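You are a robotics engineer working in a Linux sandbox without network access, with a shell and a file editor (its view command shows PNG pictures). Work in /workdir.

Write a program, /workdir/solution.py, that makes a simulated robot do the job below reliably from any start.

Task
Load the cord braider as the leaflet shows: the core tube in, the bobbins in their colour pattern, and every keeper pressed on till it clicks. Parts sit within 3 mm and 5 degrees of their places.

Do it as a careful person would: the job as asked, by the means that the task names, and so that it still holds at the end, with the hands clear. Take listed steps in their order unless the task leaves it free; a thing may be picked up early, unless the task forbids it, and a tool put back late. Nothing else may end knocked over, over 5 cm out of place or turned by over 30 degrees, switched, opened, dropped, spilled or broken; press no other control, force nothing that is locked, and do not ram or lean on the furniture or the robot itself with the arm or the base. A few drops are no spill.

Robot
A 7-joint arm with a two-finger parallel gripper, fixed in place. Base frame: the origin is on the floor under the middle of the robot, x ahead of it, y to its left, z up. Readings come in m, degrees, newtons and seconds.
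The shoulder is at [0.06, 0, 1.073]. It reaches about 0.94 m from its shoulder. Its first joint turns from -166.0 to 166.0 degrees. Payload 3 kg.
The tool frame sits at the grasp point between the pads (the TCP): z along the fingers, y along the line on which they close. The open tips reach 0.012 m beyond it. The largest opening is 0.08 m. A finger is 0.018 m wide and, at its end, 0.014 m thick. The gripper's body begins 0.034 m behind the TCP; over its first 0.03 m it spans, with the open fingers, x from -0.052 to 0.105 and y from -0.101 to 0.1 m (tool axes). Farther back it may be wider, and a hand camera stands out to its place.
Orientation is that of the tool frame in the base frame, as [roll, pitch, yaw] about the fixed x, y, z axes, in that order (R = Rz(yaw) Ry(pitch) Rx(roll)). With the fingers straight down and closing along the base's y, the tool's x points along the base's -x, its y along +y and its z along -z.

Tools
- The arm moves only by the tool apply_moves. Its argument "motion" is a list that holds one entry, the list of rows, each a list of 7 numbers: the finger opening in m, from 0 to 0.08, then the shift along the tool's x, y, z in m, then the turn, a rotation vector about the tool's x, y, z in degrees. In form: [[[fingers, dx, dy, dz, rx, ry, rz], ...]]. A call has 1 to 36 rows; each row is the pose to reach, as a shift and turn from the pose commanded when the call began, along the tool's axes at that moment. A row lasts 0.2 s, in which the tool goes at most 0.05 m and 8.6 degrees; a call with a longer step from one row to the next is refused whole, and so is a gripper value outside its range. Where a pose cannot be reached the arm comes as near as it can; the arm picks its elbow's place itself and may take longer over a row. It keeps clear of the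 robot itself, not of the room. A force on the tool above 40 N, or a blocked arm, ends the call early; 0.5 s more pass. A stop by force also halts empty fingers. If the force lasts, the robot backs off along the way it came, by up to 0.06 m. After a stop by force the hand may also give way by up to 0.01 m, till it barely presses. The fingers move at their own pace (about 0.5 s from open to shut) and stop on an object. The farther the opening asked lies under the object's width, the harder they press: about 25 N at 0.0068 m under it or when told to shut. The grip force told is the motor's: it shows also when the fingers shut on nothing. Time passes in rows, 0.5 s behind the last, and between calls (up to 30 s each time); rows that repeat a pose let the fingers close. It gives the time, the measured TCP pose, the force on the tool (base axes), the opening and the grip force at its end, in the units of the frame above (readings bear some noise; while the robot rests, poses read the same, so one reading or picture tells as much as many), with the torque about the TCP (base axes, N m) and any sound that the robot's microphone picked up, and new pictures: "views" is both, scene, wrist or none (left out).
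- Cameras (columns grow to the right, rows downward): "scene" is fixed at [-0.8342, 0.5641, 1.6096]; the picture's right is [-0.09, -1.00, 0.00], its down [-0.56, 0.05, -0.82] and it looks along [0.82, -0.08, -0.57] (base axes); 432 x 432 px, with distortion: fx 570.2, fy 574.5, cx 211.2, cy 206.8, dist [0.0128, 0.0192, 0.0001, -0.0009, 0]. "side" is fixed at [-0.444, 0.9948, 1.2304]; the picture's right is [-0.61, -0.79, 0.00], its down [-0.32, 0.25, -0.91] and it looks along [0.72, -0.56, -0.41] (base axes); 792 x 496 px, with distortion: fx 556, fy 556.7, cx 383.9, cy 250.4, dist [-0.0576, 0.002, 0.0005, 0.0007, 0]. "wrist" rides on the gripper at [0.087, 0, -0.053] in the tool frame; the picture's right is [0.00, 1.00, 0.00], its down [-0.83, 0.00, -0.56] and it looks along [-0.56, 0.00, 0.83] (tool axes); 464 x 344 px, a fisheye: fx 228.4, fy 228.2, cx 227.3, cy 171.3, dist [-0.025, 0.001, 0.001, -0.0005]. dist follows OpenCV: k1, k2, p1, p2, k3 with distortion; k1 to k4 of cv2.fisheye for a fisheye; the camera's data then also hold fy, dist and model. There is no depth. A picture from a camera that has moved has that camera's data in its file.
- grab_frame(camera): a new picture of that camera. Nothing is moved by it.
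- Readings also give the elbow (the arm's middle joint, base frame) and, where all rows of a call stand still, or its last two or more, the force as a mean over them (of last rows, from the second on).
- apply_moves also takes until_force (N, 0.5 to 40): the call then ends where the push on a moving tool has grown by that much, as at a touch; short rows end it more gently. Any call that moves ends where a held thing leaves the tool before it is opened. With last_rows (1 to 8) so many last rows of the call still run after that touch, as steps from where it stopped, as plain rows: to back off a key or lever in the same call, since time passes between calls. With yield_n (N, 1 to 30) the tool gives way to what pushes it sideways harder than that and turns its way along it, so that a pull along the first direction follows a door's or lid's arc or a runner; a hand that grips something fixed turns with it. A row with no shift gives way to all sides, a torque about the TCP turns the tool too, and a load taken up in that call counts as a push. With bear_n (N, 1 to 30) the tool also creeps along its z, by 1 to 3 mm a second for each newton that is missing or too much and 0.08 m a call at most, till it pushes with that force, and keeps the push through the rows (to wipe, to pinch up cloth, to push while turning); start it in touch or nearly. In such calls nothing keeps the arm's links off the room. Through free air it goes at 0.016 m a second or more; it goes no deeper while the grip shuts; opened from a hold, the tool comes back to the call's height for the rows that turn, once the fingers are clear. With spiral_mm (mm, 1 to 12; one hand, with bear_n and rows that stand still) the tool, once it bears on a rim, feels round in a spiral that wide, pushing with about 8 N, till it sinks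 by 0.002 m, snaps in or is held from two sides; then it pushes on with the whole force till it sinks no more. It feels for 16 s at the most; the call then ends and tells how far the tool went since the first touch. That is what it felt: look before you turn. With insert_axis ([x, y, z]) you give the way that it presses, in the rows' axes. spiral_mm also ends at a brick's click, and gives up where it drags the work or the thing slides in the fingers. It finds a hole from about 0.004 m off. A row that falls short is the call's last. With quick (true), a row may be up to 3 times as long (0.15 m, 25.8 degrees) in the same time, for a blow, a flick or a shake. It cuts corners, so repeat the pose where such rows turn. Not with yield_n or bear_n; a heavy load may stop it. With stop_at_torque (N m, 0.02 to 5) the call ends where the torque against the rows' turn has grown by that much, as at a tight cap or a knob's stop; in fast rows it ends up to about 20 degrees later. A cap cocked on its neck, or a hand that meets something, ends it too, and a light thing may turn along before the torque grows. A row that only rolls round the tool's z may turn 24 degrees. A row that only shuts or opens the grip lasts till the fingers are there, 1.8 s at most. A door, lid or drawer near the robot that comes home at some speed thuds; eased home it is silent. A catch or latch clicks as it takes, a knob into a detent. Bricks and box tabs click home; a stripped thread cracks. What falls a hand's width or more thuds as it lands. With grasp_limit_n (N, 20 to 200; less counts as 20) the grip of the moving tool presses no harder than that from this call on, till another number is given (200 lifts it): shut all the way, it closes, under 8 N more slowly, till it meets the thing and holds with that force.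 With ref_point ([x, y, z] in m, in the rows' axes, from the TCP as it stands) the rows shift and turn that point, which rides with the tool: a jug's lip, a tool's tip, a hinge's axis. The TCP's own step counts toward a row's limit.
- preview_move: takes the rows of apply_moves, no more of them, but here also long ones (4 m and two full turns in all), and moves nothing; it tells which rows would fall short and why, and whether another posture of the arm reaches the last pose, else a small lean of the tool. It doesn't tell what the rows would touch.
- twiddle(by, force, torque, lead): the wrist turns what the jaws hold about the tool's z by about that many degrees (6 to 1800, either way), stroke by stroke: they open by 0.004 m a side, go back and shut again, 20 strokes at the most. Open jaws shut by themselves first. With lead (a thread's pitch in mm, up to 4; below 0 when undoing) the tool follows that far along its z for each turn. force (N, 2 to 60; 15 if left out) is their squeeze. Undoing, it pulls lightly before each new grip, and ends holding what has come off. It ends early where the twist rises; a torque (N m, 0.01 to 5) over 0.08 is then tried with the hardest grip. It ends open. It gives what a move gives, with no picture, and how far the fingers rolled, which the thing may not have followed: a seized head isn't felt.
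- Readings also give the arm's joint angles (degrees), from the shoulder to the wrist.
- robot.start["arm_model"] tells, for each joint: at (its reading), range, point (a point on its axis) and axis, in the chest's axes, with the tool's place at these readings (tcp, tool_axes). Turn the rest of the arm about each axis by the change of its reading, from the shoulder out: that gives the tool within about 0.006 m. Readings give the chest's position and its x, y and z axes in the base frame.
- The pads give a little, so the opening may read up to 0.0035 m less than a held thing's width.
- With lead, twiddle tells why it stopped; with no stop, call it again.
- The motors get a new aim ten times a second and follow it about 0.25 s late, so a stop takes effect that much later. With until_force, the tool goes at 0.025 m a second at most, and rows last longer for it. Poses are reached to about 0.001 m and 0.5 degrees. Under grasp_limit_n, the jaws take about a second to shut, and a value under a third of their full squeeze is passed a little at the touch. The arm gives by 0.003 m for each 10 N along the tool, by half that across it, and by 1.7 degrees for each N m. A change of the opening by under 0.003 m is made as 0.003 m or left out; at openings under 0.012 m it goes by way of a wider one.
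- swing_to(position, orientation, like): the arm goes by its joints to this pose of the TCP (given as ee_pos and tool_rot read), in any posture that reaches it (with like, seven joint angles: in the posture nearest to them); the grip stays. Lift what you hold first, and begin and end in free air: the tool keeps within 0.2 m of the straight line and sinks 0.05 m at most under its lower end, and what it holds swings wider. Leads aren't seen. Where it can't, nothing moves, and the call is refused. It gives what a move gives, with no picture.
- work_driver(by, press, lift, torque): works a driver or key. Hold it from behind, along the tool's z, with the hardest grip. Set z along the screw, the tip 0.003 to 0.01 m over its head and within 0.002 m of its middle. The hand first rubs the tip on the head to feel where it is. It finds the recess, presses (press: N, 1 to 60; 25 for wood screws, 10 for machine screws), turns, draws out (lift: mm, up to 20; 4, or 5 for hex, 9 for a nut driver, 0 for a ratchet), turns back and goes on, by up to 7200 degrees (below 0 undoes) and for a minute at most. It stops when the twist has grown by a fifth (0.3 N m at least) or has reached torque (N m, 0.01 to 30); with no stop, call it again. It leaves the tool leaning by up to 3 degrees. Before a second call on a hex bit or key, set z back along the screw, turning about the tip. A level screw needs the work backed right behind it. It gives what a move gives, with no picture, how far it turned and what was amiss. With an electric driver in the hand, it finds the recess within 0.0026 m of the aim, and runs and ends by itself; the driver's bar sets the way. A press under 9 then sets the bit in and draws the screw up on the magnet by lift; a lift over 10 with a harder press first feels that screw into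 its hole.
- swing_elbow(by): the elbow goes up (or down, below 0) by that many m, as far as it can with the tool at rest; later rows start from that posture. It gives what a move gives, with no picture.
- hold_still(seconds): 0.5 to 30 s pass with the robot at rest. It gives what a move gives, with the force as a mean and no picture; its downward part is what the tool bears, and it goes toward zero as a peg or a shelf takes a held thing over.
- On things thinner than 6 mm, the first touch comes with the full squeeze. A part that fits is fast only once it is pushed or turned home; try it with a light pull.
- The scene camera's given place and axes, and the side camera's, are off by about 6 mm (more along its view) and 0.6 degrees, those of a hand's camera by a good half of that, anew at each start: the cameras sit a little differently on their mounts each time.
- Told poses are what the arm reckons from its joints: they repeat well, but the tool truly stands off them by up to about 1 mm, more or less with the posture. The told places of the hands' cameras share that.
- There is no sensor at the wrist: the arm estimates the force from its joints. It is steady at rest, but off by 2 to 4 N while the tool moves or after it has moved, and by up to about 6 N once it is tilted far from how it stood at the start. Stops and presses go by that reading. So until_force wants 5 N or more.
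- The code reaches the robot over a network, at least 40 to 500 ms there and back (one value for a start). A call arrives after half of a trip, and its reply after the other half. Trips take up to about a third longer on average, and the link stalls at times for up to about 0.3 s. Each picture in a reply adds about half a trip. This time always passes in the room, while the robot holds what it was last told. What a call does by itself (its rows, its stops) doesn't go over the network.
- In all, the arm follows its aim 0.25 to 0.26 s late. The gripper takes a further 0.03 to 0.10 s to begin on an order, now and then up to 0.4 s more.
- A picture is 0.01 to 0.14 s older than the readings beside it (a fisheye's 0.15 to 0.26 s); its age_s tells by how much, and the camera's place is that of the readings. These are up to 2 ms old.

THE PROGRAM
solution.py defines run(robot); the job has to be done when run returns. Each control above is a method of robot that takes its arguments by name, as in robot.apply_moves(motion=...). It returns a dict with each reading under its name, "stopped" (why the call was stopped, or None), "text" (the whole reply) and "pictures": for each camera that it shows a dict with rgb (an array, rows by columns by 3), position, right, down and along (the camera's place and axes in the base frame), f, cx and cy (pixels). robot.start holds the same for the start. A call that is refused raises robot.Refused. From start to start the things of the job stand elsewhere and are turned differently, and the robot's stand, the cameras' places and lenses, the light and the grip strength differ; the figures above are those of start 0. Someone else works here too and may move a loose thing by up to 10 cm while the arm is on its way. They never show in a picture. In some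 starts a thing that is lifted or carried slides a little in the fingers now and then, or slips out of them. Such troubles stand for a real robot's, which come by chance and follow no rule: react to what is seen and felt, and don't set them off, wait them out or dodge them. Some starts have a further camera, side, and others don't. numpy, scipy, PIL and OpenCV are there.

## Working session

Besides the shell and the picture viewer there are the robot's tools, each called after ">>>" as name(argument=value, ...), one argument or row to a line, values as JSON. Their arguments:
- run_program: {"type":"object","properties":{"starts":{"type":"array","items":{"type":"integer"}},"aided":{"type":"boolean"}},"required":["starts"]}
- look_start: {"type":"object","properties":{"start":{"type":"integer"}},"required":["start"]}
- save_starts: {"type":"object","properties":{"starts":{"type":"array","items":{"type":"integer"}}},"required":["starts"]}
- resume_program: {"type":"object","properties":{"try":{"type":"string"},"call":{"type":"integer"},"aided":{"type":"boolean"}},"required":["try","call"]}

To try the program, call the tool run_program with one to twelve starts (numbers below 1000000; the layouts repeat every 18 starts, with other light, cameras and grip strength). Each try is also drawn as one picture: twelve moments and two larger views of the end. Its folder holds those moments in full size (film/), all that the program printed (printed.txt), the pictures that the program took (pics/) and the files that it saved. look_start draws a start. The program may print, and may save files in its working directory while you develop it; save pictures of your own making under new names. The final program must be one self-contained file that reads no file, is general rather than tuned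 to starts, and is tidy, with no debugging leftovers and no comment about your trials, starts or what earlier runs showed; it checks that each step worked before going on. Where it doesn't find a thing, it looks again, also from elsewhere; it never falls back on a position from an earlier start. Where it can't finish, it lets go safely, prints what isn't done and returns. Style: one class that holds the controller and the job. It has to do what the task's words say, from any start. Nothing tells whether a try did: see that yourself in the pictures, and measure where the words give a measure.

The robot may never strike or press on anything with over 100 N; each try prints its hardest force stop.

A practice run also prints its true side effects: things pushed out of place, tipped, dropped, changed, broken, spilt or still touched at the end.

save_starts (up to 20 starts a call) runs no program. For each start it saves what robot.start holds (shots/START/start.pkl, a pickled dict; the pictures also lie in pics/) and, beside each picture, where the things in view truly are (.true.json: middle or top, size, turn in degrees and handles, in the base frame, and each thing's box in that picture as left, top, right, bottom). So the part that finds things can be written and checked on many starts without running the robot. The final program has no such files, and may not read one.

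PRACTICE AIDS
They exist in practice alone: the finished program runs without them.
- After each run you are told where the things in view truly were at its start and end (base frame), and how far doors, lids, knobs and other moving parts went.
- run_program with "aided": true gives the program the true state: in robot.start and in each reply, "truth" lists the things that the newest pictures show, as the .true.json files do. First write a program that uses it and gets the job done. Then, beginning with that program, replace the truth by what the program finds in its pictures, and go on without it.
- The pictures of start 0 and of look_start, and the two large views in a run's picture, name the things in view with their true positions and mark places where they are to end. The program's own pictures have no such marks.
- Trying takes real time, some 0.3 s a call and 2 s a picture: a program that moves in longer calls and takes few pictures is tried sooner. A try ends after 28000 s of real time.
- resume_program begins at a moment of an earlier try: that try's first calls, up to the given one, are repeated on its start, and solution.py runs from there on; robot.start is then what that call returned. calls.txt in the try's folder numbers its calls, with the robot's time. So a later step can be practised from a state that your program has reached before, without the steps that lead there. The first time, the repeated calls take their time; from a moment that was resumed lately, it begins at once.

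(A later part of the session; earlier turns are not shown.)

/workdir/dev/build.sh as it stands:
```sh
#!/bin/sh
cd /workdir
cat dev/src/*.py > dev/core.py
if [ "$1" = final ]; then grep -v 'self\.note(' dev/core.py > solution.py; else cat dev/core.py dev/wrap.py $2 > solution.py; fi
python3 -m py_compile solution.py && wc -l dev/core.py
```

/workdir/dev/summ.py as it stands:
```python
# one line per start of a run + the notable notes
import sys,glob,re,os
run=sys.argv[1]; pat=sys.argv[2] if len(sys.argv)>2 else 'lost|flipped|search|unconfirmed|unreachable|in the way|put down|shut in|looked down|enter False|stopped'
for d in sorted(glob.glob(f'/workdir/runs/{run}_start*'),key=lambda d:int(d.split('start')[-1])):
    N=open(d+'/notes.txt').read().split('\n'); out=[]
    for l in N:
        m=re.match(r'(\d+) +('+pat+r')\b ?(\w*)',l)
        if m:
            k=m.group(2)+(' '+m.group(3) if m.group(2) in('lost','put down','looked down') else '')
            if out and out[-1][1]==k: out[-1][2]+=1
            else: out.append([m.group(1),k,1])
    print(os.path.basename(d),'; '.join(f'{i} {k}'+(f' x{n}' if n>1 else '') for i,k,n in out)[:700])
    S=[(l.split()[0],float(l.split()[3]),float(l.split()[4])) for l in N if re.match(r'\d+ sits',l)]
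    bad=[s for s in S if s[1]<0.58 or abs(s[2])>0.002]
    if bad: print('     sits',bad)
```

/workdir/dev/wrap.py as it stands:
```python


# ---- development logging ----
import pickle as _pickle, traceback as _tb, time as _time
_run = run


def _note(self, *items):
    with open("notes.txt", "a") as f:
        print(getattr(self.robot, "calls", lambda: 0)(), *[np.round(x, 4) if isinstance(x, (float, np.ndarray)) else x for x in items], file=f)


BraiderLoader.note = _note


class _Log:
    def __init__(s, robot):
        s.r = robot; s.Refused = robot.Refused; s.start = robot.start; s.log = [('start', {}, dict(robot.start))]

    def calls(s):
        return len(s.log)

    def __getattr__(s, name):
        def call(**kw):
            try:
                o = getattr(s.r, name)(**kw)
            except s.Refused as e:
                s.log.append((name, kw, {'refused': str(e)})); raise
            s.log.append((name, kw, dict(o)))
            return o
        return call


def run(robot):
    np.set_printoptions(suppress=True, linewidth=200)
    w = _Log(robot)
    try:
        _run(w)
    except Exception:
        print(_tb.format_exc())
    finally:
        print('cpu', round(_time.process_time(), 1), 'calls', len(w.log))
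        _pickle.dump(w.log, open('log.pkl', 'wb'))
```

>>> run_program(
  starts=[82,1108,1000,1090,1038,88,89,90,91,92,93,97],
  aided=true,
)

```text
start 82: the program ran to its end; ended at 778 s after 496 calls; force stops 0; side effects: none; picture: runs/031_start82/film.png
truly, at the start (base frame, m): red bobbin middle [0.013, 0.713, 0.766], turned 15.0 degrees; gold bobbin middle [0.359, 0.73, 0.766], turned 23.0 degrees; red bobbin middle [0.221, 0.664, 0.766], turned -133.0 degrees; white bobbin middle [0.21, 0.814, 0.766], turned -153.0 degrees; red bobbin middle [0.122, 0.574, 0.766], turned -119.0 degrees; red bobbin middle [0.153, 0.504, 0.766], turned 102.0 degrees; gold bobbin middle [0.09, 0.783, 0.766], turned -144.0 degrees; red bobbin middle [0.204, 0.571, 0.766], turned -48.0 degrees; brass core tube middle [0.673, 0.299, 0.775], turned -45.0 degrees; bobbin keeper middle [0.467, 0.31, 0.748], turned -116.0 degrees; bobbin keeper middle [0.382, 0.306, 0.748], turned 112.0 degrees; bobbin keeper middle [0.774, 0.387, 0.748], turned -125.0 degrees; bobbin keeper middle [0.325, 0.295, 0.748], turned -93.0 degrees; bobbin keeper middle [0.577, 0.489, 0.748], turned 16.0 degrees; bobbin keeper middle [0.507, 0.328, 0.748], turned -130.0 degrees; bobbin keeper middle [0.333, 0.681, 0.748], turned 84.0 degrees
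truly, at the end (base frame, m): red bobbin middle [0.448, 0.395, 0.822], turned -13.0 degrees; gold bobbin middle [0.297, 0.547, 0.822], turned 23.0 degrees; red bobbin middle [0.31, 0.472, 0.822], turned -148.0 degrees; white bobbin middle [0.435, 0.471, 0.822], turned 164.0 degrees; red bobbin middle [0.297, 0.395, 0.822], turned -118.0 degrees; red bobbin middle [0.373, 0.535, 0.822], turned 108.0 degrees; gold bobbin middle [0.372, 0.409, 0.822], turned -179.0 degrees; red bobbin middle [0.449, 0.547, 0.822], turned -45.0 degrees; brass core tube middle [0.372, 0.471, 0.793], turned 11.0 degrees; bobbin keeper middle [0.297, 0.396, 0.858], turned -94.0 degrees; bobbin keeper middle [0.448, 0.547, 0.858], turned 128.0 degrees; bobbin keeper middle [0.435, 0.472, 0.858], turned -108.0 degrees; bobbin keeper middle [0.372, 0.535, 0.858], turned -76.0 degrees; bobbin keeper middle [0.372, 0.409, 0.858], turned 26.0 degrees; bobbin keeper middle [0.309, 0.472, 0.858], turned -105.0 degrees; bobbin keeper middle [0.448, 0.396, 0.858], turned 61.0 degrees
The braider is loaded.
cpu 38.0 calls 497

start 1108: the program ran to its end; ended at 786 s after 450 calls; force stops 0; side effects: none; picture: runs/031_start1108/film.png
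truly, at the start (base frame, m): red bobbin middle [0.013, 0.713, 0.766], turned 15.0 degrees; gold bobbin middle [0.36, 0.73, 0.766], turned 23.0 degrees; red bobbin middle [0.221, 0.664, 0.766], turned -134.0 degrees; white bobbin middle [0.211, 0.814, 0.766], turned -153.0 degrees; red bobbin middle [0.122, 0.574, 0.766], turned -119.0 degrees; red bobbin middle [0.154, 0.504, 0.766], turned 102.0 degrees; gold bobbin middle [0.09, 0.783, 0.766], turned -144.0 degrees; red bobbin middle [0.205, 0.571, 0.766], turned -48.0 degrees; brass core tube middle [0.673, 0.298, 0.775], turned -45.0 degrees; bobbin keeper middle [0.467, 0.31, 0.748], turned -116.0 degrees; bobbin keeper middle [0.382, 0.306, 0.748], turned 112.0 degrees; bobbin keeper middle [0.774, 0.387, 0.748], turned -125.0 degrees; bobbin keeper middle [0.325, 0.295, 0.748], turned -93.0 degrees; bobbin keeper middle [0.577, 0.489, 0.748], turned 16.0 degrees; bobbin keeper middle [0.507, 0.328, 0.748], turned -130.0 degrees; bobbin keeper middle [0.333, 0.681, 0.748], turned 84.0 degrees
truly, at the end (base frame, m): red bobbin middle [0.448, 0.396, 0.822], turned -18.0 degrees; gold bobbin middle [0.297, 0.548, 0.822], turned 20.0 degrees; red bobbin middle [0.309, 0.472, 0.822], turned -149.0 degrees; white bobbin middle [0.435, 0.471, 0.822], turned 164.0 degrees; red bobbin middle [0.296, 0.395, 0.822], turned -143.0 degrees; red bobbin middle [0.372, 0.534, 0.822], turned 107.0 degrees; gold bobbin middle [0.373, 0.408, 0.822], turned -35.0 degrees; red bobbin middle [0.448, 0.547, 0.822], turned -46.0 degrees; brass core tube middle [0.372, 0.472, 0.793], turned -59.0 degrees; bobbin keeper middle [0.297, 0.396, 0.858], turned -92.0 degrees; bobbin keeper middle [0.448, 0.547, 0.858], turned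 124.0 degrees; bobbin keeper middle [0.436, 0.472, 0.858], turned -88.0 degrees; bobbin keeper middle [0.373, 0.535, 0.858], turned -84.0 degrees; bobbin keeper middle [0.373, 0.409, 0.858], turned 26.0 degrees; bobbin keeper middle [0.31, 0.472, 0.858], turned -103.0 degrees; bobbin keeper middle [0.448, 0.396, 0.858], turned 60.0 degrees
The braider is loaded.
cpu 27.4 calls 451

start 1000: the program ran to its end; ended at 727 s after 465 calls; force stops 0; side effects: none; picture: runs/031_start1000/film.png
truly, at the start (base frame, m): red bobbin middle [0.013, 0.713, 0.766], turned 15.0 degrees; gold bobbin middle [0.359, 0.73, 0.766], turned 23.0 degrees; red bobbin middle [0.221, 0.664, 0.766], turned -133.0 degrees; white bobbin middle [0.21, 0.814, 0.766], turned -153.0 degrees; red bobbin middle [0.122, 0.574, 0.766], turned -119.0 degrees; red bobbin middle [0.153, 0.504, 0.766], turned 102.0 degrees; gold bobbin middle [0.09, 0.783, 0.766], turned -144.0 degrees; red bobbin middle [0.204, 0.571, 0.766], turned -48.0 degrees; brass core tube middle [0.673, 0.299, 0.775], turned -45.0 degrees; bobbin keeper middle [0.467, 0.31, 0.748], turned -116.0 degrees; bobbin keeper middle [0.382, 0.306, 0.748], turned 112.0 degrees; bobbin keeper middle [0.774, 0.387, 0.748], turned -125.0 degrees; bobbin keeper middle [0.325, 0.295, 0.748], turned -93.0 degrees; bobbin keeper middle [0.577, 0.489, 0.748], turned 16.0 degrees; bobbin keeper middle [0.507, 0.328, 0.748], turned -130.0 degrees; bobbin keeper middle [0.333, 0.681, 0.748], turned 84.0 degrees
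truly, at the end (base frame, m): red bobbin middle [0.449, 0.397, 0.822], turned -11.0 degrees; gold bobbin middle [0.297, 0.547, 0.822], turned 21.0 degrees; red bobbin middle [0.31, 0.471, 0.822], turned -148.0 degrees; white bobbin middle [0.435, 0.472, 0.822], turned 155.0 degrees; red bobbin middle [0.297, 0.396, 0.822], turned -118.0 degrees; red bobbin middle [0.373, 0.534, 0.822], turned 108.0 degrees; gold bobbin middle [0.372, 0.409, 0.822], turned 180.0 degrees; red bobbin middle [0.449, 0.547, 0.822], turned -45.0 degrees; brass core tube middle [0.372, 0.472, 0.793], turned -54.0 degrees; bobbin keeper middle [0.297, 0.396, 0.858], turned -94.0 degrees; bobbin keeper middle [0.448, 0.547, 0.858], turned 123.0 degrees; bobbin keeper middle [0.435, 0.472, 0.858], turned -89.0 degrees; bobbin keeper middle [0.372, 0.535, 0.858], turned -86.0 degrees; bobbin keeper middle [0.372, 0.409, 0.858], turned 24.0 degrees; bobbin keeper middle [0.309, 0.472, 0.858], turned -105.0 degrees; bobbin keeper middle [0.448, 0.396, 0.858], turned 60.0 degrees
The braider is loaded.
cpu 27.6 calls 466

start 1090: the program ran to its end; ended at 664 s after 445 calls; force stops 0; side effects: none; picture: runs/031_start1090/film.png
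truly, at the start (base frame, m): red bobbin middle [0.013, 0.713, 0.766], turned 15.0 degrees; gold bobbin middle [0.359, 0.73, 0.766], turned 23.0 degrees; red bobbin middle [0.221, 0.664, 0.766], turned -133.0 degrees; white bobbin middle [0.21, 0.814, 0.766], turned -153.0 degrees; red bobbin middle [0.122, 0.574, 0.766], turned -119.0 degrees; red bobbin middle [0.153, 0.504, 0.766], turned 102.0 degrees; gold bobbin middle [0.09, 0.783, 0.766], turned -144.0 degrees; red bobbin middle [0.204, 0.571, 0.766], turned -48.0 degrees; brass core tube middle [0.673, 0.299, 0.775], turned -45.0 degrees; bobbin keeper middle [0.467, 0.31, 0.748], turned -116.0 degrees; bobbin keeper middle [0.382, 0.306, 0.748], turned 112.0 degrees; bobbin keeper middle [0.774, 0.387, 0.748], turned -125.0 degrees; bobbin keeper middle [0.325, 0.295, 0.748], turned -93.0 degrees; bobbin keeper middle [0.577, 0.489, 0.748], turned 16.0 degrees; bobbin keeper middle [0.507, 0.328, 0.748], turned -130.0 degrees; bobbin keeper middle [0.333, 0.681, 0.748], turned 84.0 degrees
truly, at the end (base frame, m): red bobbin middle [0.449, 0.396, 0.822], turned -12.0 degrees; gold bobbin middle [0.297, 0.548, 0.822], turned 22.0 degrees; red bobbin middle [0.309, 0.472, 0.822], turned -148.0 degrees; white bobbin middle [0.435, 0.472, 0.822], turned 161.0 degrees; red bobbin middle [0.296, 0.396, 0.822], turned -119.0 degrees; red bobbin middle [0.372, 0.534, 0.822], turned 107.0 degrees; gold bobbin middle [0.373, 0.41, 0.822], turned -180.0 degrees; red bobbin middle [0.448, 0.547, 0.822], turned -47.0 degrees; brass core tube middle [0.372, 0.472, 0.793], turned -56.0 degrees; bobbin keeper middle [0.297, 0.396, 0.858], turned -92.0 degrees; bobbin keeper middle [0.448, 0.547, 0.858], turned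 123.0 degrees; bobbin keeper middle [0.435, 0.472, 0.858], turned -133.0 degrees; bobbin keeper middle [0.372, 0.535, 0.858], turned -82.0 degrees; bobbin keeper middle [0.372, 0.409, 0.858], turned 25.0 degrees; bobbin keeper middle [0.309, 0.472, 0.858], turned -102.0 degrees; bobbin keeper middle [0.448, 0.396, 0.858], turned 61.0 degrees
The braider is loaded.
cpu 26.0 calls 446

start 1038: the program ran to its end; ended at 740 s after 463 calls; force stops 0; side effects: none; picture: runs/031_start1038/film.png
truly, at the start (base frame, m): red bobbin middle [0.17, 0.687, 0.766], turned -46.0 degrees; gold bobbin middle [0.078, 0.665, 0.766], turned 120.0 degrees; red bobbin middle [0.137, 0.599, 0.766], turned -23.0 degrees; white bobbin middle [0.301, 0.721, 0.766], turned 97.0 degrees; red bobbin middle [0.396, 0.802, 0.766], turned 14.0 degrees; red bobbin middle [0.098, 0.738, 0.766], turned -27.0 degrees; gold bobbin middle [0.384, 0.696, 0.766], turned 35.0 degrees; red bobbin middle [0.249, 0.843, 0.766], turned 31.0 degrees; brass core tube middle [0.709, 0.334, 0.775], turned -45.0 degrees; bobbin keeper middle [0.348, 0.337, 0.748], turned 36.0 degrees; bobbin keeper middle [0.284, 0.406, 0.748], turned -39.0 degrees; bobbin keeper middle [0.744, 0.389, 0.748], turned -12.0 degrees; bobbin keeper middle [0.577, 0.563, 0.748], turned 172.0 degrees; bobbin keeper middle [0.774, 0.297, 0.748], turned -71.0 degrees; bobbin keeper middle [0.647, 0.357, 0.748], turned -63.0 degrees; bobbin keeper middle [0.64, 0.56, 0.748], turned -3.0 degrees
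truly, at the end (base frame, m): red bobbin middle [0.408, 0.57, 0.822], turned -68.0 degrees; gold bobbin middle [0.408, 0.444, 0.822], turned 82.0 degrees; red bobbin middle [0.484, 0.582, 0.822], turned -55.0 degrees; white bobbin middle [0.471, 0.506, 0.822], turned 77.0 degrees; red bobbin middle [0.484, 0.431, 0.822], turned 73.0 degrees; red bobbin middle [0.345, 0.507, 0.822], turned -52.0 degrees; gold bobbin middle [0.332, 0.583, 0.822], turned 36.0 degrees; red bobbin middle [0.332, 0.431, 0.822], turned 91.0 degrees; brass core tube middle [0.408, 0.507, 0.793], turned -57.0 degrees; bobbin keeper middle [0.408, 0.57, 0.858], turned 45.0 degrees; bobbin keeper middle [0.332, 0.583, 0.858], turned 27.0 degrees; bobbin keeper middle [0.332, 0.431, 0.858], turned 17.0 degrees; bobbin keeper middle [0.484, 0.583, 0.858], turned -180.0 degrees; bobbin keeper middle [0.408, 0.444, 0.858], turned -51.0 degrees; bobbin keeper middle [0.345, 0.507, 0.858], turned -34.0 degrees; bobbin keeper middle [0.471, 0.507, 0.858], turned 14.0 degrees
The braider is loaded.
cpu 34.1 calls 464

start 88: the program ran to its end; ended at 701 s after 454 calls; force stops 0; side effects: none; picture: runs/031_start88/film.png
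truly, at the start (base frame, m): red bobbin middle [0.599, 0.528, 0.766], turned 122.0 degrees; gold bobbin middle [0.518, 0.398, 0.766], turned -126.0 degrees; red bobbin middle [0.517, 0.591, 0.766], turned 156.0 degrees; white bobbin middle [0.766, 0.452, 0.766], turned -73.0 degrees; red bobbin middle [0.602, 0.659, 0.766], turned -150.0 degrees; red bobbin middle [0.736, 0.566, 0.766], turned -107.0 degrees; gold bobbin middle [0.725, 0.378, 0.766], turned 6.0 degrees; red bobbin middle [0.678, 0.464, 0.766], turned 141.0 degrees; brass core tube middle [0.737, -0.115, 0.775], turned -90.0 degrees; bobbin keeper middle [0.738, 0.017, 0.748], turned -78.0 degrees; bobbin keeper middle [0.553, -0.094, 0.748], turned -155.0 degrees; bobbin keeper middle [0.623, -0.156, 0.748], turned -12.0 degrees; bobbin keeper middle [0.808, -0.159, 0.748], turned -150.0 degrees; bobbin keeper middle [0.577, -0.009, 0.748], turned -45.0 degrees; bobbin keeper middle [0.681, 0.006, 0.748], turned -123.0 degrees; bobbin keeper middle [0.529, 0.089, 0.748], turned 56.0 degrees
truly, at the end (base frame, m): red bobbin middle [0.691, 0.265, 0.822], turned 113.0 degrees; gold bobbin middle [0.602, 0.175, 0.822], turned -157.0 degrees; red bobbin middle [0.603, 0.264, 0.822], turned 130.0 degrees; white bobbin middle [0.692, 0.175, 0.822], turned -75.0 degrees; red bobbin middle [0.539, 0.22, 0.822], turned -116.0 degrees; red bobbin middle [0.648, 0.113, 0.822], turned -61.0 degrees; gold bobbin middle [0.647, 0.328, 0.822], turned 6.0 degrees; red bobbin middle [0.755, 0.22, 0.822], turned 121.0 degrees; brass core tube middle [0.647, 0.219, 0.793], turned -20.0 degrees; bobbin keeper middle [0.647, 0.327, 0.858], turned -56.0 degrees; bobbin keeper middle [0.54, 0.22, 0.858], turned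 -127.0 degrees; bobbin keeper middle [0.602, 0.175, 0.858], turned 22.0 degrees; bobbin keeper middle [0.692, 0.175, 0.858], turned -124.0 degrees; bobbin keeper middle [0.602, 0.265, 0.858], turned -18.0 degrees; bobbin keeper middle [0.692, 0.265, 0.858], turned -104.0 degrees; bobbin keeper middle [0.754, 0.22, 0.858], turned 63.0 degrees
The braider is loaded.
cpu 28.2 calls 455

start 89: the program ran to its end; ended at 806 s after 436 calls; force stops 0; side effects: none; picture: runs/031_start89/film.png
truly, at the start (base frame, m): red bobbin middle [0.631, 0.591, 0.766], turned -24.0 degrees; gold bobbin middle [0.365, 0.623, 0.766], turned -18.0 degrees; red bobbin middle [0.521, 0.477, 0.766], turned 164.0 degrees; white bobbin middle [0.687, 0.366, 0.766], turned -167.0 degrees; red bobbin middle [0.506, 0.408, 0.766], turned -4.0 degrees; red bobbin middle [0.526, 0.654, 0.766], turned -47.0 degrees; gold bobbin middle [0.585, 0.388, 0.766], turned 129.0 degrees; red bobbin middle [0.401, 0.384, 0.766], turned 130.0 degrees; brass core tube middle [0.587, -0.115, 0.775], turned -90.0 degrees; bobbin keeper middle [0.493, -0.056, 0.748], turned 107.0 degrees; bobbin keeper middle [0.763, -0.034, 0.748], turned 84.0 degrees; bobbin keeper middle [0.675, 0.137, 0.748], turned -61.0 degrees; bobbin keeper middle [0.504, -0.119, 0.748], turned 94.0 degrees; bobbin keeper middle [0.392, 0.077, 0.748], turned -127.0 degrees; bobbin keeper middle [0.424, 0.026, 0.748], turned -83.0 degrees; bobbin keeper middle [0.548, -0.034, 0.748], turned 100.0 degrees
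truly, at the end (base frame, m): red bobbin middle [0.497, 0.112, 0.822], turned -37.0 degrees; gold bobbin middle [0.453, 0.176, 0.822], turned -57.0 degrees; red bobbin middle [0.453, 0.264, 0.822], turned 152.0 degrees; white bobbin middle [0.542, 0.176, 0.822], turned -178.0 degrees; red bobbin middle [0.605, 0.22, 0.822], turned -28.0 degrees; red bobbin middle [0.39, 0.22, 0.822], turned -63.0 degrees; gold bobbin middle [0.497, 0.327, 0.822], turned 124.0 degrees; red bobbin middle [0.541, 0.264, 0.822], turned 113.0 degrees; brass core tube middle [0.498, 0.22, 0.793], turned -16.0 degrees; bobbin keeper middle [0.39, 0.22, 0.858], turned 149.0 degrees; bobbin keeper middle [0.497, 0.113, 0.858], turned 104.0 degrees; bobbin keeper middle [0.542, 0.265, 0.858], turned -40.0 degrees; bobbin keeper middle [0.452, 0.175, 0.858], turned 134.0 degrees; bobbin keeper middle [0.604, 0.22, 0.858], turned -118.0 degrees; bobbin keeper middle [0.497, 0.327, 0.858], turned -50.0 degrees; bobbin keeper middle [0.452, 0.265, 0.858], turned 137.0 degrees
The braider is loaded.
cpu 27.7 calls 437

start 90: the program ran to its end; ended at 777 s after 528 calls; force stops 0; side effects: none; picture: runs/031_start90/film.png
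truly, at the start (base frame, m): red bobbin middle [0.028, 0.603, 0.766], turned 7.0 degrees; gold bobbin middle [-0.022, 0.679, 0.766], turned -35.0 degrees; red bobbin middle [0.138, 0.558, 0.766], turned 116.0 degrees; white bobbin middle [0.27, 0.773, 0.766], turned 148.0 degrees; red bobbin middle [0.3, 0.84, 0.766], turned -144.0 degrees; red bobbin middle [0.142, 0.406, 0.766], turned -125.0 degrees; gold bobbin middle [0.065, 0.837, 0.766], turned -92.0 degrees; red bobbin middle [0.08, 0.745, 0.766], turned -165.0 degrees; brass core tube middle [0.602, 0.298, 0.775], turned -45.0 degrees; bobbin keeper middle [0.505, 0.497, 0.748], turned -147.0 degrees; bobbin keeper middle [0.508, 0.188, 0.748], turned -46.0 degrees; bobbin keeper middle [0.692, 0.301, 0.748], turned 161.0 degrees; bobbin keeper middle [0.608, 0.183, 0.748], turned -7.0 degrees; bobbin keeper middle [0.656, 0.211, 0.748], turned 30.0 degrees; bobbin keeper middle [0.41, 0.276, 0.748], turned 50.0 degrees; bobbin keeper middle [0.459, 0.363, 0.748], turned -97.0 degrees
truly, at the end (base frame, m): red bobbin middle [0.302, 0.534, 0.822], turned 0.0 degrees; gold bobbin middle [0.226, 0.548, 0.822], turned -59.0 degrees; red bobbin middle [0.377, 0.547, 0.822], turned 91.0 degrees; white bobbin middle [0.365, 0.471, 0.822], turned 138.0 degrees; red bobbin middle [0.378, 0.396, 0.822], turned -92.0 degrees; red bobbin middle [0.227, 0.395, 0.822], turned -80.0 degrees; gold bobbin middle [0.302, 0.409, 0.822], turned -38.0 degrees; red bobbin middle [0.24, 0.471, 0.822], turned 175.0 degrees; brass core tube middle [0.302, 0.472, 0.793], turned -6.0 degrees; bobbin keeper middle [0.226, 0.547, 0.858], turned -121.0 degrees; bobbin keeper middle [0.226, 0.396, 0.858], turned -3.0 degrees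; bobbin keeper middle [0.365, 0.472, 0.858], turned 91.0 degrees; bobbin keeper middle [0.302, 0.409, 0.858], turned 30.0 degrees; bobbin keeper middle [0.378, 0.396, 0.858], turned 84.0 degrees; bobbin keeper middle [0.239, 0.472, 0.858], turned 82.0 degrees; bobbin keeper middle [0.302, 0.535, 0.858], turned -73.0 degrees
The braider is loaded.
cpu 32.1 calls 529

start 91: the program ran to its end; ended at 729 s after 479 calls; force stops 0; side effects: none; picture: runs/031_start91/film.png
truly, at the start (base frame, m): red bobbin middle [0.155, 0.682, 0.766], turned -30.0 degrees; gold bobbin middle [0.107, 0.6, 0.766], turned -12.0 degrees; red bobbin middle [-0.011, 0.775, 0.766], turned -25.0 degrees; white bobbin middle [0.05, 0.712, 0.766], turned -33.0 degrees; red bobbin middle [0.361, 0.74, 0.766], turned 154.0 degrees; red bobbin middle [0.198, 0.757, 0.766], turned -173.0 degrees; gold bobbin middle [0.252, 0.828, 0.766], turned -57.0 degrees; red bobbin middle [-0.094, 0.76, 0.766], turned -103.0 degrees; brass core tube middle [0.602, 0.369, 0.775], turned -45.0 degrees; bobbin keeper middle [0.531, 0.476, 0.748], turned -136.0 degrees; bobbin keeper middle [0.469, 0.566, 0.748], turned 19.0 degrees; bobbin keeper middle [0.389, 0.317, 0.748], turned 146.0 degrees; bobbin keeper middle [0.543, 0.3, 0.748], turned 138.0 degrees; bobbin keeper middle [0.626, 0.537, 0.748], turned -177.0 degrees; bobbin keeper middle [0.328, 0.296, 0.748], turned 170.0 degrees; bobbin keeper middle [0.625, 0.47, 0.748], turned 78.0 degrees
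truly, at the end (base frame, m): red bobbin middle [0.378, 0.618, 0.822], turned -45.0 degrees; gold bobbin middle [0.225, 0.618, 0.822], turned -22.0 degrees; red bobbin middle [0.238, 0.543, 0.822], turned -49.0 degrees; white bobbin middle [0.364, 0.542, 0.822], turned -62.0 degrees; red bobbin middle [0.377, 0.467, 0.822], turned 143.0 degrees; red bobbin middle [0.302, 0.605, 0.822], turned -174.0 degrees; gold bobbin middle [0.302, 0.479, 0.822], turned -28.0 degrees; red bobbin middle [0.226, 0.467, 0.822], turned -118.0 degrees; brass core tube middle [0.301, 0.543, 0.793], turned 27.0 degrees; bobbin keeper middle [0.302, 0.605, 0.858], turned -113.0 degrees; bobbin keeper middle [0.377, 0.618, 0.858], turned 28.0 degrees; bobbin keeper middle [0.226, 0.618, 0.858], turned 179.0 degrees; bobbin keeper middle [0.365, 0.542, 0.858], turned 174.0 degrees; bobbin keeper middle [0.302, 0.479, 0.858], turned -157.0 degrees; bobbin keeper middle [0.239, 0.542, 0.858], turned -166.0 degrees; bobbin keeper middle [0.377, 0.467, 0.858], turned 95.0 degrees
The braider is loaded.
cpu 27.8 calls 480

start 92: the program ran to its end; ended at 661 s after 451 calls; force stops 0; side effects: none; picture: runs/031_start92/film.png
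truly, at the start (base frame, m): red bobbin middle [0.33, 0.7, 0.766], turned 105.0 degrees; gold bobbin middle [0.163, 0.788, 0.766], turned -120.0 degrees; red bobbin middle [0.037, 0.815, 0.766], turned -136.0 degrees; white bobbin middle [0.083, 0.48, 0.766], turned 98.0 degrees; red bobbin middle [0.022, 0.544, 0.766], turned 28.0 degrees; red bobbin middle [0.11, 0.609, 0.766], turned -35.0 degrees; gold bobbin middle [0.245, 0.746, 0.766], turned -147.0 degrees; red bobbin middle [-0.059, 0.799, 0.766], turned -16.0 degrees; brass core tube middle [0.567, 0.334, 0.775], turned -45.0 degrees; bobbin keeper middle [0.394, 0.363, 0.748], turned -64.0 degrees; bobbin keeper middle [0.704, 0.387, 0.748], turned -58.0 degrees; bobbin keeper middle [0.366, 0.182, 0.748], turned 38.0 degrees; bobbin keeper middle [0.525, 0.237, 0.748], turned -148.0 degrees; bobbin keeper middle [0.562, 0.443, 0.748], turned 95.0 degrees; bobbin keeper middle [0.532, 0.506, 0.748], turned -43.0 degrees; bobbin keeper middle [0.434, 0.193, 0.748], turned -116.0 degrees
truly, at the end (base frame, m): red bobbin middle [0.267, 0.569, 0.822], turned 91.0 degrees; gold bobbin middle [0.267, 0.444, 0.822], turned -138.0 degrees; red bobbin middle [0.342, 0.431, 0.822], turned -166.0 degrees; white bobbin middle [0.329, 0.506, 0.822], turned 72.0 degrees; red bobbin middle [0.203, 0.507, 0.822], turned 7.0 degrees; red bobbin middle [0.342, 0.583, 0.822], turned -57.0 degrees; gold bobbin middle [0.19, 0.583, 0.822], turned -146.0 degrees; red bobbin middle [0.191, 0.431, 0.822], turned -21.0 degrees; brass core tube middle [0.267, 0.507, 0.793], turned -6.0 degrees; bobbin keeper middle [0.267, 0.57, 0.858], turned -41.0 degrees; bobbin keeper middle [0.33, 0.507, 0.858], turned -15.0 degrees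; bobbin keeper middle [0.191, 0.431, 0.858], turned 78.0 degrees; bobbin keeper middle [0.342, 0.431, 0.858], turned -117.0 degrees; bobbin keeper middle [0.204, 0.507, 0.858], turned 128.0 degrees; bobbin keeper middle [0.191, 0.583, 0.858], turned -10.0 degrees; bobbin keeper middle [0.267, 0.444, 0.858], turned -84.0 degrees
The braider is loaded.
cpu 26.4 calls 452

start 93: the program ran to its end; ended at 861 s after 475 calls; force stops 0; side effects: none; picture: runs/031_start93/film.png
truly, at the start (base frame, m): red bobbin middle [0.611, 0.605, 0.766], turned -94.0 degrees; gold bobbin middle [0.832, 0.258, 0.766], turned -138.0 degrees; red bobbin middle [0.552, 0.331, 0.766], turned 137.0 degrees; white bobbin middle [0.593, 0.512, 0.766], turned 126.0 degrees; red bobbin middle [0.719, 0.406, 0.766], turned -135.0 degrees; red bobbin middle [0.675, 0.494, 0.766], turned -141.0 degrees; gold bobbin middle [0.502, 0.072, 0.766], turned -5.0 degrees; red bobbin middle [0.75, 0.307, 0.766], turned -123.0 degrees; brass core tube middle [0.737, -0.165, 0.775], turned -90.0 degrees; bobbin keeper middle [0.745, -0.113, 0.748], turned 85.0 degrees; bobbin keeper middle [0.637, -0.256, 0.748], turned 137.0 degrees; bobbin keeper middle [0.553, -0.082, 0.748], turned -93.0 degrees; bobbin keeper middle [0.844, 0.027, 0.748], turned 38.0 degrees; bobbin keeper middle [0.83, -0.039, 0.748], turned -69.0 degrees; bobbin keeper middle [0.632, -0.095, 0.748], turned 76.0 degrees; bobbin keeper middle [0.611, 0.0, 0.748], turned -23.0 degrees
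truly, at the end (base frame, m): red bobbin middle [0.646, 0.063, 0.822], turned -123.0 degrees; gold bobbin middle [0.603, 0.126, 0.822], turned -145.0 degrees; red bobbin middle [0.691, 0.214, 0.822], turned 121.0 degrees; white bobbin middle [0.692, 0.125, 0.822], turned 94.0 degrees; red bobbin middle [0.603, 0.214, 0.822], turned -146.0 degrees; red bobbin middle [0.54, 0.17, 0.822], turned -141.0 degrees; gold bobbin middle [0.646, 0.278, 0.822], turned 9.0 degrees; red bobbin middle [0.754, 0.17, 0.822], turned -135.0 degrees; brass core tube middle [0.647, 0.17, 0.793], turned -106.0 degrees; bobbin keeper middle [0.54, 0.17, 0.858], turned 114.0 degrees; bobbin keeper middle [0.647, 0.063, 0.858], turned 168.0 degrees; bobbin keeper middle [0.647, 0.277, 0.858], turned -53.0 degrees; bobbin keeper middle [0.692, 0.215, 0.858], turned 60.0 degrees; bobbin keeper middle [0.602, 0.215, 0.858], turned -42.0 degrees; bobbin keeper middle [0.602, 0.125, 0.858], turned 108.0 degrees; bobbin keeper middle [0.692, 0.125, 0.858], turned -21.0 degrees
The braider is loaded.
cpu 33.8 calls 476

start 97: the program ran to its end; ended at 933 s after 577 calls; force stops 0; side effects: none; picture: runs/031_start97/film.png
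truly, at the start (base frame, m): red bobbin middle [0.573, 0.039, 0.766], turned 153.0 degrees; gold bobbin middle [0.575, 0.17, 0.766], turned -44.0 degrees; red bobbin middle [0.684, -0.177, 0.766], turned 118.0 degrees; white bobbin middle [0.68, 0.039, 0.766], turned 179.0 degrees; red bobbin middle [0.686, -0.087, 0.766], turned 65.0 degrees; red bobbin middle [0.459, 0.022, 0.766], turned 35.0 degrees; gold bobbin middle [0.498, -0.055, 0.766], turned -134.0 degrees; red bobbin middle [0.351, -0.059, 0.766], turned -157.0 degrees; brass core tube middle [0.228, -0.532, 0.775], turned -135.0 degrees; bobbin keeper middle [0.405, -0.432, 0.748], turned 53.0 degrees; bobbin keeper middle [0.338, -0.426, 0.748], turned -60.0 degrees; bobbin keeper middle [0.184, -0.372, 0.748], turned -97.0 degrees; bobbin keeper middle [0.362, -0.482, 0.748], turned -108.0 degrees; bobbin keeper middle [0.056, -0.391, 0.748], turned 127.0 degrees; bobbin keeper middle [0.238, -0.455, 0.748], turned -144.0 degrees; bobbin keeper middle [0.603, -0.114, 0.748], turned 166.0 degrees
truly, at the end (base frame, m): red bobbin middle [0.325, -0.155, 0.822], turned 144.0 degrees; gold bobbin middle [0.337, -0.231, 0.822], turned -103.0 degrees; red bobbin middle [0.463, -0.231, 0.822], turned 129.0 degrees; white bobbin middle [0.4, -0.294, 0.822], turned 12.0 degrees; red bobbin middle [0.401, -0.168, 0.822], turned 44.0 degrees; red bobbin middle [0.476, -0.307, 0.822], turned -6.0 degrees; gold bobbin middle [0.476, -0.155, 0.822], turned -150.0 degrees; red bobbin middle [0.325, -0.307, 0.822], turned 170.0 degrees; brass core tube middle [0.401, -0.231, 0.793], turned -136.0 degrees; bobbin keeper middle [0.477, -0.307, 0.858], turned 68.0 degrees; bobbin keeper middle [0.464, -0.231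, 0.858], turned -38.0 degrees; bobbin keeper middle [0.325, -0.156, 0.858], turned -58.0 degrees; bobbin keeper middle [0.401, -0.168, 0.858], turned -77.0 degrees; bobbin keeper middle [0.338, -0.231, 0.858], turned 178.0 degrees; bobbin keeper middle [0.325, -0.307, 0.858], turned -87.0 degrees; bobbin keeper middle [0.401, -0.294, 0.858], turned 128.0 degrees
The braider is loaded.
cpu 42.7 calls 578
```

```bash
cd /workdir; cp -r dev/src dev/src_031; python3 dev/summ.py 031 | cut -c1-260; sh dev/build.sh final; wc -l solution.py; awk 'length>100' solution.py; grep -n -i "note\|debug\|trial\|start [0-9]\|truth\|open(\|pickle\|TODO" solution.py; python3 - <<'E'
import ast, re, collections
src=open('/workdir/solution.py').read(); t=ast.parse(src)
words=collections.Counter(re.findall(r'[A-Za-z_]\w*',src))
for n in ast.walk(t):
    if isinstance(n,ast.FunctionDef) and words[n.name]<2: print('unused def',n.name)
for n in t.body:
    if isinstance(n,ast.Assign):
        for x in ast.walk(n.targets[0]):
            if isinstance(x,ast.Name) and words[x.id]<2: print('unused const',x.id)
for f in ast.walk(t):
    if isinstance(f,ast.FunctionDef):
        st={x.id for x in ast.walk(f) if isinstance(x,ast.Name) and isinstance(x.ctx,ast.Store)}|{a.arg for a in f.args.args}
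        ld={x.id for x in ast.walk(f) if isinstance(x,ast.Name) and isinstance(x.ctx,ast.Load)}
        if st-ld-{'_','self'}: print('unused local',f.name,st-ld-{'_','self'})
attrs=collections.Counter(x.attr for x in ast.walk(t) if isinstance(x,ast.Attribute) and isinstance(x.ctx,ast.Load))
print('never read:',{x.attr for x in ast.walk(t) if isinstance(x,ast.Attribute) and isinstance(x.ctx,ast.Store) and not attrs[x.attr]}|{k.arg for x in ast.walk(t) if isinstance(x,ast.Call) and getattr(x.func,'id','')=='Record' for k in x.keywords if k.arg and not attrs[k.arg]})
E
```

```text
031_start82 4 flipped; 51 search x18
031_start88 84 unconfirmed
     sits [('373', 0.4627, 0.0001)]
031_start89 
     sits [('249', 0.5368, -0.0009)]
031_start90 113 lost white; 113 search; 140 looked down red; 150 lost red; 150 search; 183 put down red; 208 looked down red; 444 lost keeper; 444 search; 492 put down keeper
031_start91 124 lost red; 124 search; 151 looked down red; 448 unconfirmed
031_start92 110 looked down white
     sits [('370', 0.5566, -0.0013)]
031_start93 76 looked down gold; 150 looked down red
031_start97 108 lost white; 108 search; 124 put down white; 127 search x3; 233 looked down red; 241 lost red; 241 search; 250 looked down red; 371 lost keeper; 435 looked down keeper; 447 put down keeper x2; 525 looked down keeper x2; 525 search x7
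031_start1000 109 lost white; 109 search
     sits [('377', 0.4879, -0.0005)]
031_start1038 49 shut in; 61 put down keeper
031_start1090 
031_start1108 88 lost gold; 88 search
1555 dev/core.py
1532 solution.py
1241:        """Whether a picture shows the held part as it was taken; if it has slid, notes where to."""
unused def __init__
never read: {'room', 'turning'}
```

```bash
cd /workdir; cat dev/src/b_geo.py
```

```text
def heading(angle):
    """The level unit vector at this angle from the base's x."""
    a = np.radians(angle)
    return np.stack([np.cos(a), np.sin(a), 0 * a], -1)


def direction(vector):
    """The angle of a vector's level part from the base's x."""
    return np.degrees(np.arctan2(vector[1], vector[0]))


def unit(vectors):
    return vectors / (np.linalg.norm(vectors, axis=-1, keepdims=True) + 1e-12)


def without(things, others):
    return [thing for thing in things if all(thing is not other for other in others)]


def nearest_first(parts, point):
    return sorted(parts, key=lambda part: np.linalg.norm(part.middle - point))


def tool_axes(yaw, pitch):
    turn = Rotation.from_euler("yz", np.stack([-pitch, yaw], -1), degrees=True)
    return turn.as_matrix() * [-1, 1, -1]


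def grid(*axes):
    return np.stack(np.meshgrid(*axes, indexing="ij"), -1)


def box_points(low, high, spacing):
    axes = [np.linspace(a, b, 2 + int((b - a) / spacing)) for a, b in zip(low, high)]
    return grid(*axes).reshape(-1, 3)


def circle(radius, count):
    return radius * heading(np.arange(count) * 360 / count)


def column_points(radius, bottom, top, spacing=0.005):
    """Points on the side and the top of an upright cylinder."""
    rings = [(radius, z) for z in np.linspace(bottom, top, 2 + int((top - bottom) / 0.01))]
    rings += [(r, top) for r in np.arange(radius - 0.012, 0, -0.012)]
    return np.vstack([circle(r, max(8, int(6.3 * r / spacing))) + z * UP for r, z in rings])


def hand_boxes(opening):
    """The fingers, the body, its fittings and the camera as (low, high) corners in tool axes."""
    gap = opening / 2
    boxes = []
    for low, high in (((-0.009, gap, -0.008), (0.009, gap + 0.015, 0.012)),
                      ((-0.0105, gap + 0.003, -0.034), (0.0105, gap + 0.027, -0.008))):
        boxes += [(low, high), ((low[0], -high[1], low[2]), (high[0], -low[1], high[2]))]
    return np.array(boxes + [((-0.022, -0.102, -0.060), (0.022, 0.102, -0.034)),
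                             ((-0.032, -0.102, -0.100), (0.032, 0.102, -0.060)),
                             ((-0.053, -0.018, -0.085), (-0.020, 0.018, -0.042)),
                             ((0.072, -0.018, -0.090), (0.113, 0.018, -0.045)),
                             ((0.030, -0.008, -0.100), (0.080, 0.008, -0.068)),
                             ((-0.045, -0.092, -0.160), (0.045, 0.102, -0.100)),
                             ((-0.046, -0.046, -0.270), (0.046, 0.046, -0.160))])


def lowest(boxes, tool):
    """The height of these boxes' lowest corner over the grasp point, for given tool axes."""
    return (boxes * tool[..., 2, None, None, :]).min(-2).sum(-1).min(-1)


def raised(pose, height):
    return pose + [0, 0, height, 0, 0]


def alike(poses, pose, angle=20, distance=0.03):
    """Whether poses are turned much like this one and lie about above or below it."""
    turns = np.abs((poses[..., 3:] - pose[3:] + 180) % 360 - 180).max(-1)
    return (turns < angle) & (np.linalg.norm(poses[..., :2] - pose[:2], axis=-1) < distance)


def told_camera(picture):
    axes = Rotation.from_matrix([picture["right"], picture["down"], picture["along"]]).as_matrix()
    fisheye = picture.get("model") == "fisheye"
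    bend = picture.get("dist", [0, 0])
    return Record(rgb=picture["rgb"], eye=np.array(picture["position"], float), axes=axes,
                  f=np.array([picture["f"], picture.get("fy", picture["f"])]),
                  c=np.array([picture["cx"], picture["cy"]]), fisheye=fisheye,
                  k=np.array(bend[:4 if fisheye else 2], float))


def adjusted(cam, change):
    """The camera after a shift (3), a turn (3) and a change of f, cx, cy and k1."""
    new = Record(**vars(cam))
    new.eye = cam.eye + change[:3] @ cam.axes
    new.axes = Rotation.from_rotvec(-change[3:6], degrees=True).as_matrix() @ cam.axes
    new.f, new.c, new.k = cam.f + change[6], cam.c + change[7:9], cam.k.copy()
    new.k[0] += change[9]
    return new


def project(cam, points):
    q = (points - cam.eye) @ cam.axes.T
    off_axis = np.hypot(q[..., 0], q[..., 1]) + 1e-12
    a = np.arctan2(off_axis, q[..., 2])
    a = np.minimum(a, 1.4) if cam.fisheye else np.tan(np.minimum(a, 0.9))
    bent = a * np.polyval([*cam.k[::-1], 1], a * a)
    return q[..., :2] * (bent / off_axis)[..., None] * cam.f + cam.c


def sample(image, pixels, outside=0):
    """The image's values at these pixel positions, an array of rows or of rows and columns."""
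    where = np.atleast_3d(pixels.T).T.astype(np.float32)
    values = cv2.remap(image, where, None, cv2.INTER_LINEAR, borderValue=(outside,) * 3)
    return values if pixels.ndim == 3 else values[0]


def silhouettes(cam, solids, margin=0):
    """A mask of the pixels that these convex solids, each given by points, cover."""
    mask = np.zeros(cam.rgb.shape[:2], np.uint8)
    for points in solids:
        corners = np.round(project(cam, points) * 16).astype(np.int32)
        cv2.fillConvexPoly(mask, cv2.convexHull(corners), 1, shift=4)
    return cv2.dilate(mask, disc(margin)) > 0


def disc(radius):
    steps = np.arange(-int(radius), int(radius) + 1)
    return (np.hypot(*np.meshgrid(steps, steps)) <= radius + 0.01).astype(np.uint8)


def correlate(image, template, mask):
    """Normalised correlation with a masked template, at each pixel of the image."""
    count = mask.sum()
    template = (template - (template * mask).sum() / count) * mask
    total, squares = cv2.filter2D(image, -1, mask), cv2.filter2D(image * image, -1, mask)
    spread = np.sqrt(np.maximum(squares - total * total / count, 0) + 0.01 * count)
    return cv2.filter2D(image, -1, template / np.linalg.norm(template)) / spread


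def gear_template(turn, step):
    """The bright gears on the dark deck seen from above, and the mask of the deck."""
    count = int(DECK_RADIUS / step)
    offsets = grid(*[np.arange(-count, count + 1) * step] * 2)
    gears = GEAR_RING * heading(turn + 45 * np.arange(8))[:, :2]
    bright = np.linalg.norm(offsets[:, :, None] - gears, axis=3).min(2) < GEAR_RADIUS - 0.001
    deck = np.linalg.norm(offsets, axis=2) < DECK_RADIUS - 0.002
    return cv2.GaussianBlur(bright.astype(np.float32), (0, 0), 0.8), deck.astype(np.float32)


def plan_template(scale, step):
    """The printed plan view: grey gears on a dark deck on white paper, and its mask."""
    gears, deck = (np.pad(layer, 6) for layer in gear_template(0, step / scale))
    return 1 - deck + 0.5 * gears, np.float32(disc(len(deck) // 2))


def gear_rims():
    """Points on the braider's sharp edges, and the way from bright to dark at each."""
    points, ways = [circle(BUSH_RADIUS, 24) + BUSH_TOP * UP], [circle(1, 24)]
    between_notches = (np.arange(16, 75, 6) + 90 * np.arange(4)[:, None]).ravel()
    for angle in 45 * np.arange(8):
        rim, hole = heading(angle + between_notches), circle(1, 8)
        middle = GEAR_RING * heading(angle)
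        points += [middle + GEAR_RADIUS * rim, middle + GEAR_HOLE * hole]
        ways += [rim, -hole]
    return np.vstack(points), np.vstack(ways)


def edge_normals(cam, points, ways):
    """Unit normals in the picture of level edges, on the side that the ways point to."""
    pixels = project(cam, points)
    along = project(cam, points + 1e-4 * np.cross(UP, ways)) - pixels
    normals = unit(along[:, ::-1] * [1, -1])
    across = project(cam, points + 1e-4 * ways) - pixels
    return normals * np.sign((across * normals).sum(1))[:, None]


def find_edges(image, pixels, normals, reach):
    """Where a grey image falls most, or a colour image changes most, along each normal."""
    steps = np.arange(-reach - 1, reach + 1.01, 0.5)
    values = sample(image, pixels[:, None] + steps[:, None] * normals[:, None])
    fall = values[:, :-2] - values[:, 2:]
    if fall.ndim == 3:
        fall = np.linalg.norm(fall, axis=2)
    peak = np.clip(fall.argmax(1), 1, fall.shape[1] - 2)
    before, at, after = (fall[np.arange(len(fall)), peak + i] for i in (-1, 0, 1))
    fraction = np.clip((before - after) / (2 * (before - 2 * at + after) - 1e-9), -1, 1)
    edges = pixels + (steps[peak + 1] + fraction / 2)[:, None] * normals
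    return edges, np.where((at >= before) & (at >= after), at, 0)


def edge_equations(model, x, edges, normals, tolerance):
    """Robust normal equations for a step of x that brings the pixels model(x) onto the edges."""
    pixels = model(x)
    miss = ((edges - pixels) * normals).sum(1)
    slopes = np.stack([((model(x + d) - pixels) * normals).sum(1) / 0.01
                       for d in 0.01 * np.eye(len(x))], 1)
    weights = 1 / (tolerance ** 2 + miss ** 2)
    return slopes.T @ (weights[:, None] * slopes), slopes.T @ (weights * miss), miss


def chroma(rgb):
    """Red over green and green over blue, as shares of the brightness."""
    r, g, b = np.moveaxis(np.float32(rgb), -1, 0)
    return np.stack([r - g, g - b], -1) / (r + g + b + 40)[..., None]


def labelled(rgb, bench_chroma=None):
    shares = chroma(rgb)
    red, yellow = np.moveaxis(shares, -1, 0)
    labels = np.full(red.shape, OTHER, np.uint8)
    labels[(np.abs(red) < 0.1) & (np.abs(yellow) < 0.07)] = GREY
    labels[red > 0.1] = RED
    labels[(red > 0.045) & (yellow > 0.3 * red + 0.03)] = WOOD
    labels[(yellow > 0.07) & (yellow > 1.25 * red) & (red > -0.1)] = YELLOW
    if bench_chroma is not None:
        labels[np.linalg.norm(shares - bench_chroma, axis=-1) < 0.075] = BENCH
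    return labels


def labels_at(cam, points):
    return labels_under(cam, project(cam, points))


def labels_under(cam, pixels):
    columns, rows = np.moveaxis(np.round(pixels).astype(int), -1, 0)
    height, width = cam.labels.shape
    inside = (rows >= 0) & (rows < height) & (columns >= 0) & (columns < width)
    return np.where(inside, cam.labels[rows % height, columns % width], BLIND)


def share(labels, *wanted):
    """How much of what can be seen here bears one of the wanted labels."""
    return np.isin(labels, wanted).sum() / max(1, (labels != BLIND).sum())


def part_points(kind, middle, axis=UP, shrink=0.0):
    """Points on the rims of a part, whose hull is its shape."""
    shape = KINDS[kind]
    radius, half, cut = shape.radius - shrink, shape.length / 2 - shrink, shape.rounding
    rings = zip((radius - cut, radius, radius, radius - cut), (-half, cut - half, half - cut, half))
    return middle + np.vstack([circle(r, 32) + z * UP for r, z in rings]) @ axes_along(axis)


def part_surface(part):
    shape = KINDS[part.kind]
    column = column_points(shape.radius, -shape.length / 2, shape.length / 2)
    return part.middle + column @ axes_along(part.axis)


def posture(axis):
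    """UPRIGHT, LYING or UPSIDE_DOWN, for the axis that points to a part's top end."""
    return np.round(np.degrees(np.arccos(np.clip(axis[..., 2], -1, 1))) / 90)


def axes_turned(angle):
    return np.array([heading(angle), heading(angle + 90), UP])


def axes_along(axis):
    side = unit(np.cross(axis, [0.6, 0.6, 0.53]))
    return np.array([side, np.cross(axis, side), axis])


def outline(cam, points, count=60):
    """Evenly spaced points on a convex solid's outline, and the outward normals in the picture."""
    pixels = project(cam, points)
    hull = cv2.convexHull(np.float32(pixels), returnPoints=False)[:, 0]
    loop = np.append(hull, hull[0])
    run = np.append(0, np.cumsum(np.linalg.norm(np.diff(pixels[loop], axis=0), axis=1)))
    stations = np.linspace(0, run[-1], count, endpoint=False)
    rim = np.stack([np.interp(stations, run, column) for column in points[loop].T], 1)
    pixels = project(cam, rim)
    along = np.roll(pixels, -1, 0) - np.roll(pixels, 1, 0)
    return rim, unit(along[:, ::-1] * [1, -1])


def fit_outline(cam, kind, middle, axis, shifts, turns=(), reaches=(3, 2, 2)):
    """Moves a part along the given shifts and turns until its outline lies on edges.

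    Each shift and turn is as long as that error is likely to be. Gives the part with the share of
    its outline that lies on an edge, a merit for how closely, and the labels on either side of it.
    """
    shifts, turns = np.reshape(shifts, (-1, 3)), np.reshape(turns, (-1, 3))

    def placed(x):
        turn = Rotation.from_rotvec(x[len(shifts):] @ turns, degrees=True).as_matrix()
        return middle + x[:len(shifts)] @ shifts, turn

    x = np.zeros(len(shifts) + len(turns))
    for reach in reaches:
        place, turn = placed(x)
        rim, normals = outline(cam, part_points(kind, place, turn @ axis))
        own = (rim - place) @ turn

        def model(x):
            place, turn = placed(x)
            return project(cam, place + own[sharp] @ turn.T)

        pixels = project(cam, rim)
        inside = labels_under(cam, 0.65 * pixels + 0.35 * pixels.mean(0))
        outside = labels_under(cam, pixels + 3 * normals)
        edges, strength = find_edges(cam.contrast, pixels, normals, reach)
        seen = (labels_under(cam, pixels) != BLIND) & (outside != BLIND)
        sharp = seen & (strength > 4)
        matrix, vector, miss = edge_equations(model, x, edges[sharp], normals[sharp], reach / 3)
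        x += np.linalg.solve(matrix + np.eye(len(x)), vector - x)
    place, turn = placed(x)
    distance = np.linalg.norm(place - cam.eye)
    support = (np.abs(miss) < max(0.9, 0.001 * cam.f[0] / distance)).sum() / max(1, seen.sum())
    snugness = np.exp(-1.4 * miss ** 2).sum() / max(1, seen.sum())
    return Record(kind=kind, middle=place, axis=turn @ axis, range=distance, seen=seen.mean(),
                  inside=inside, outside=outside, support=support, merit=(support + snugness) / 2)
```

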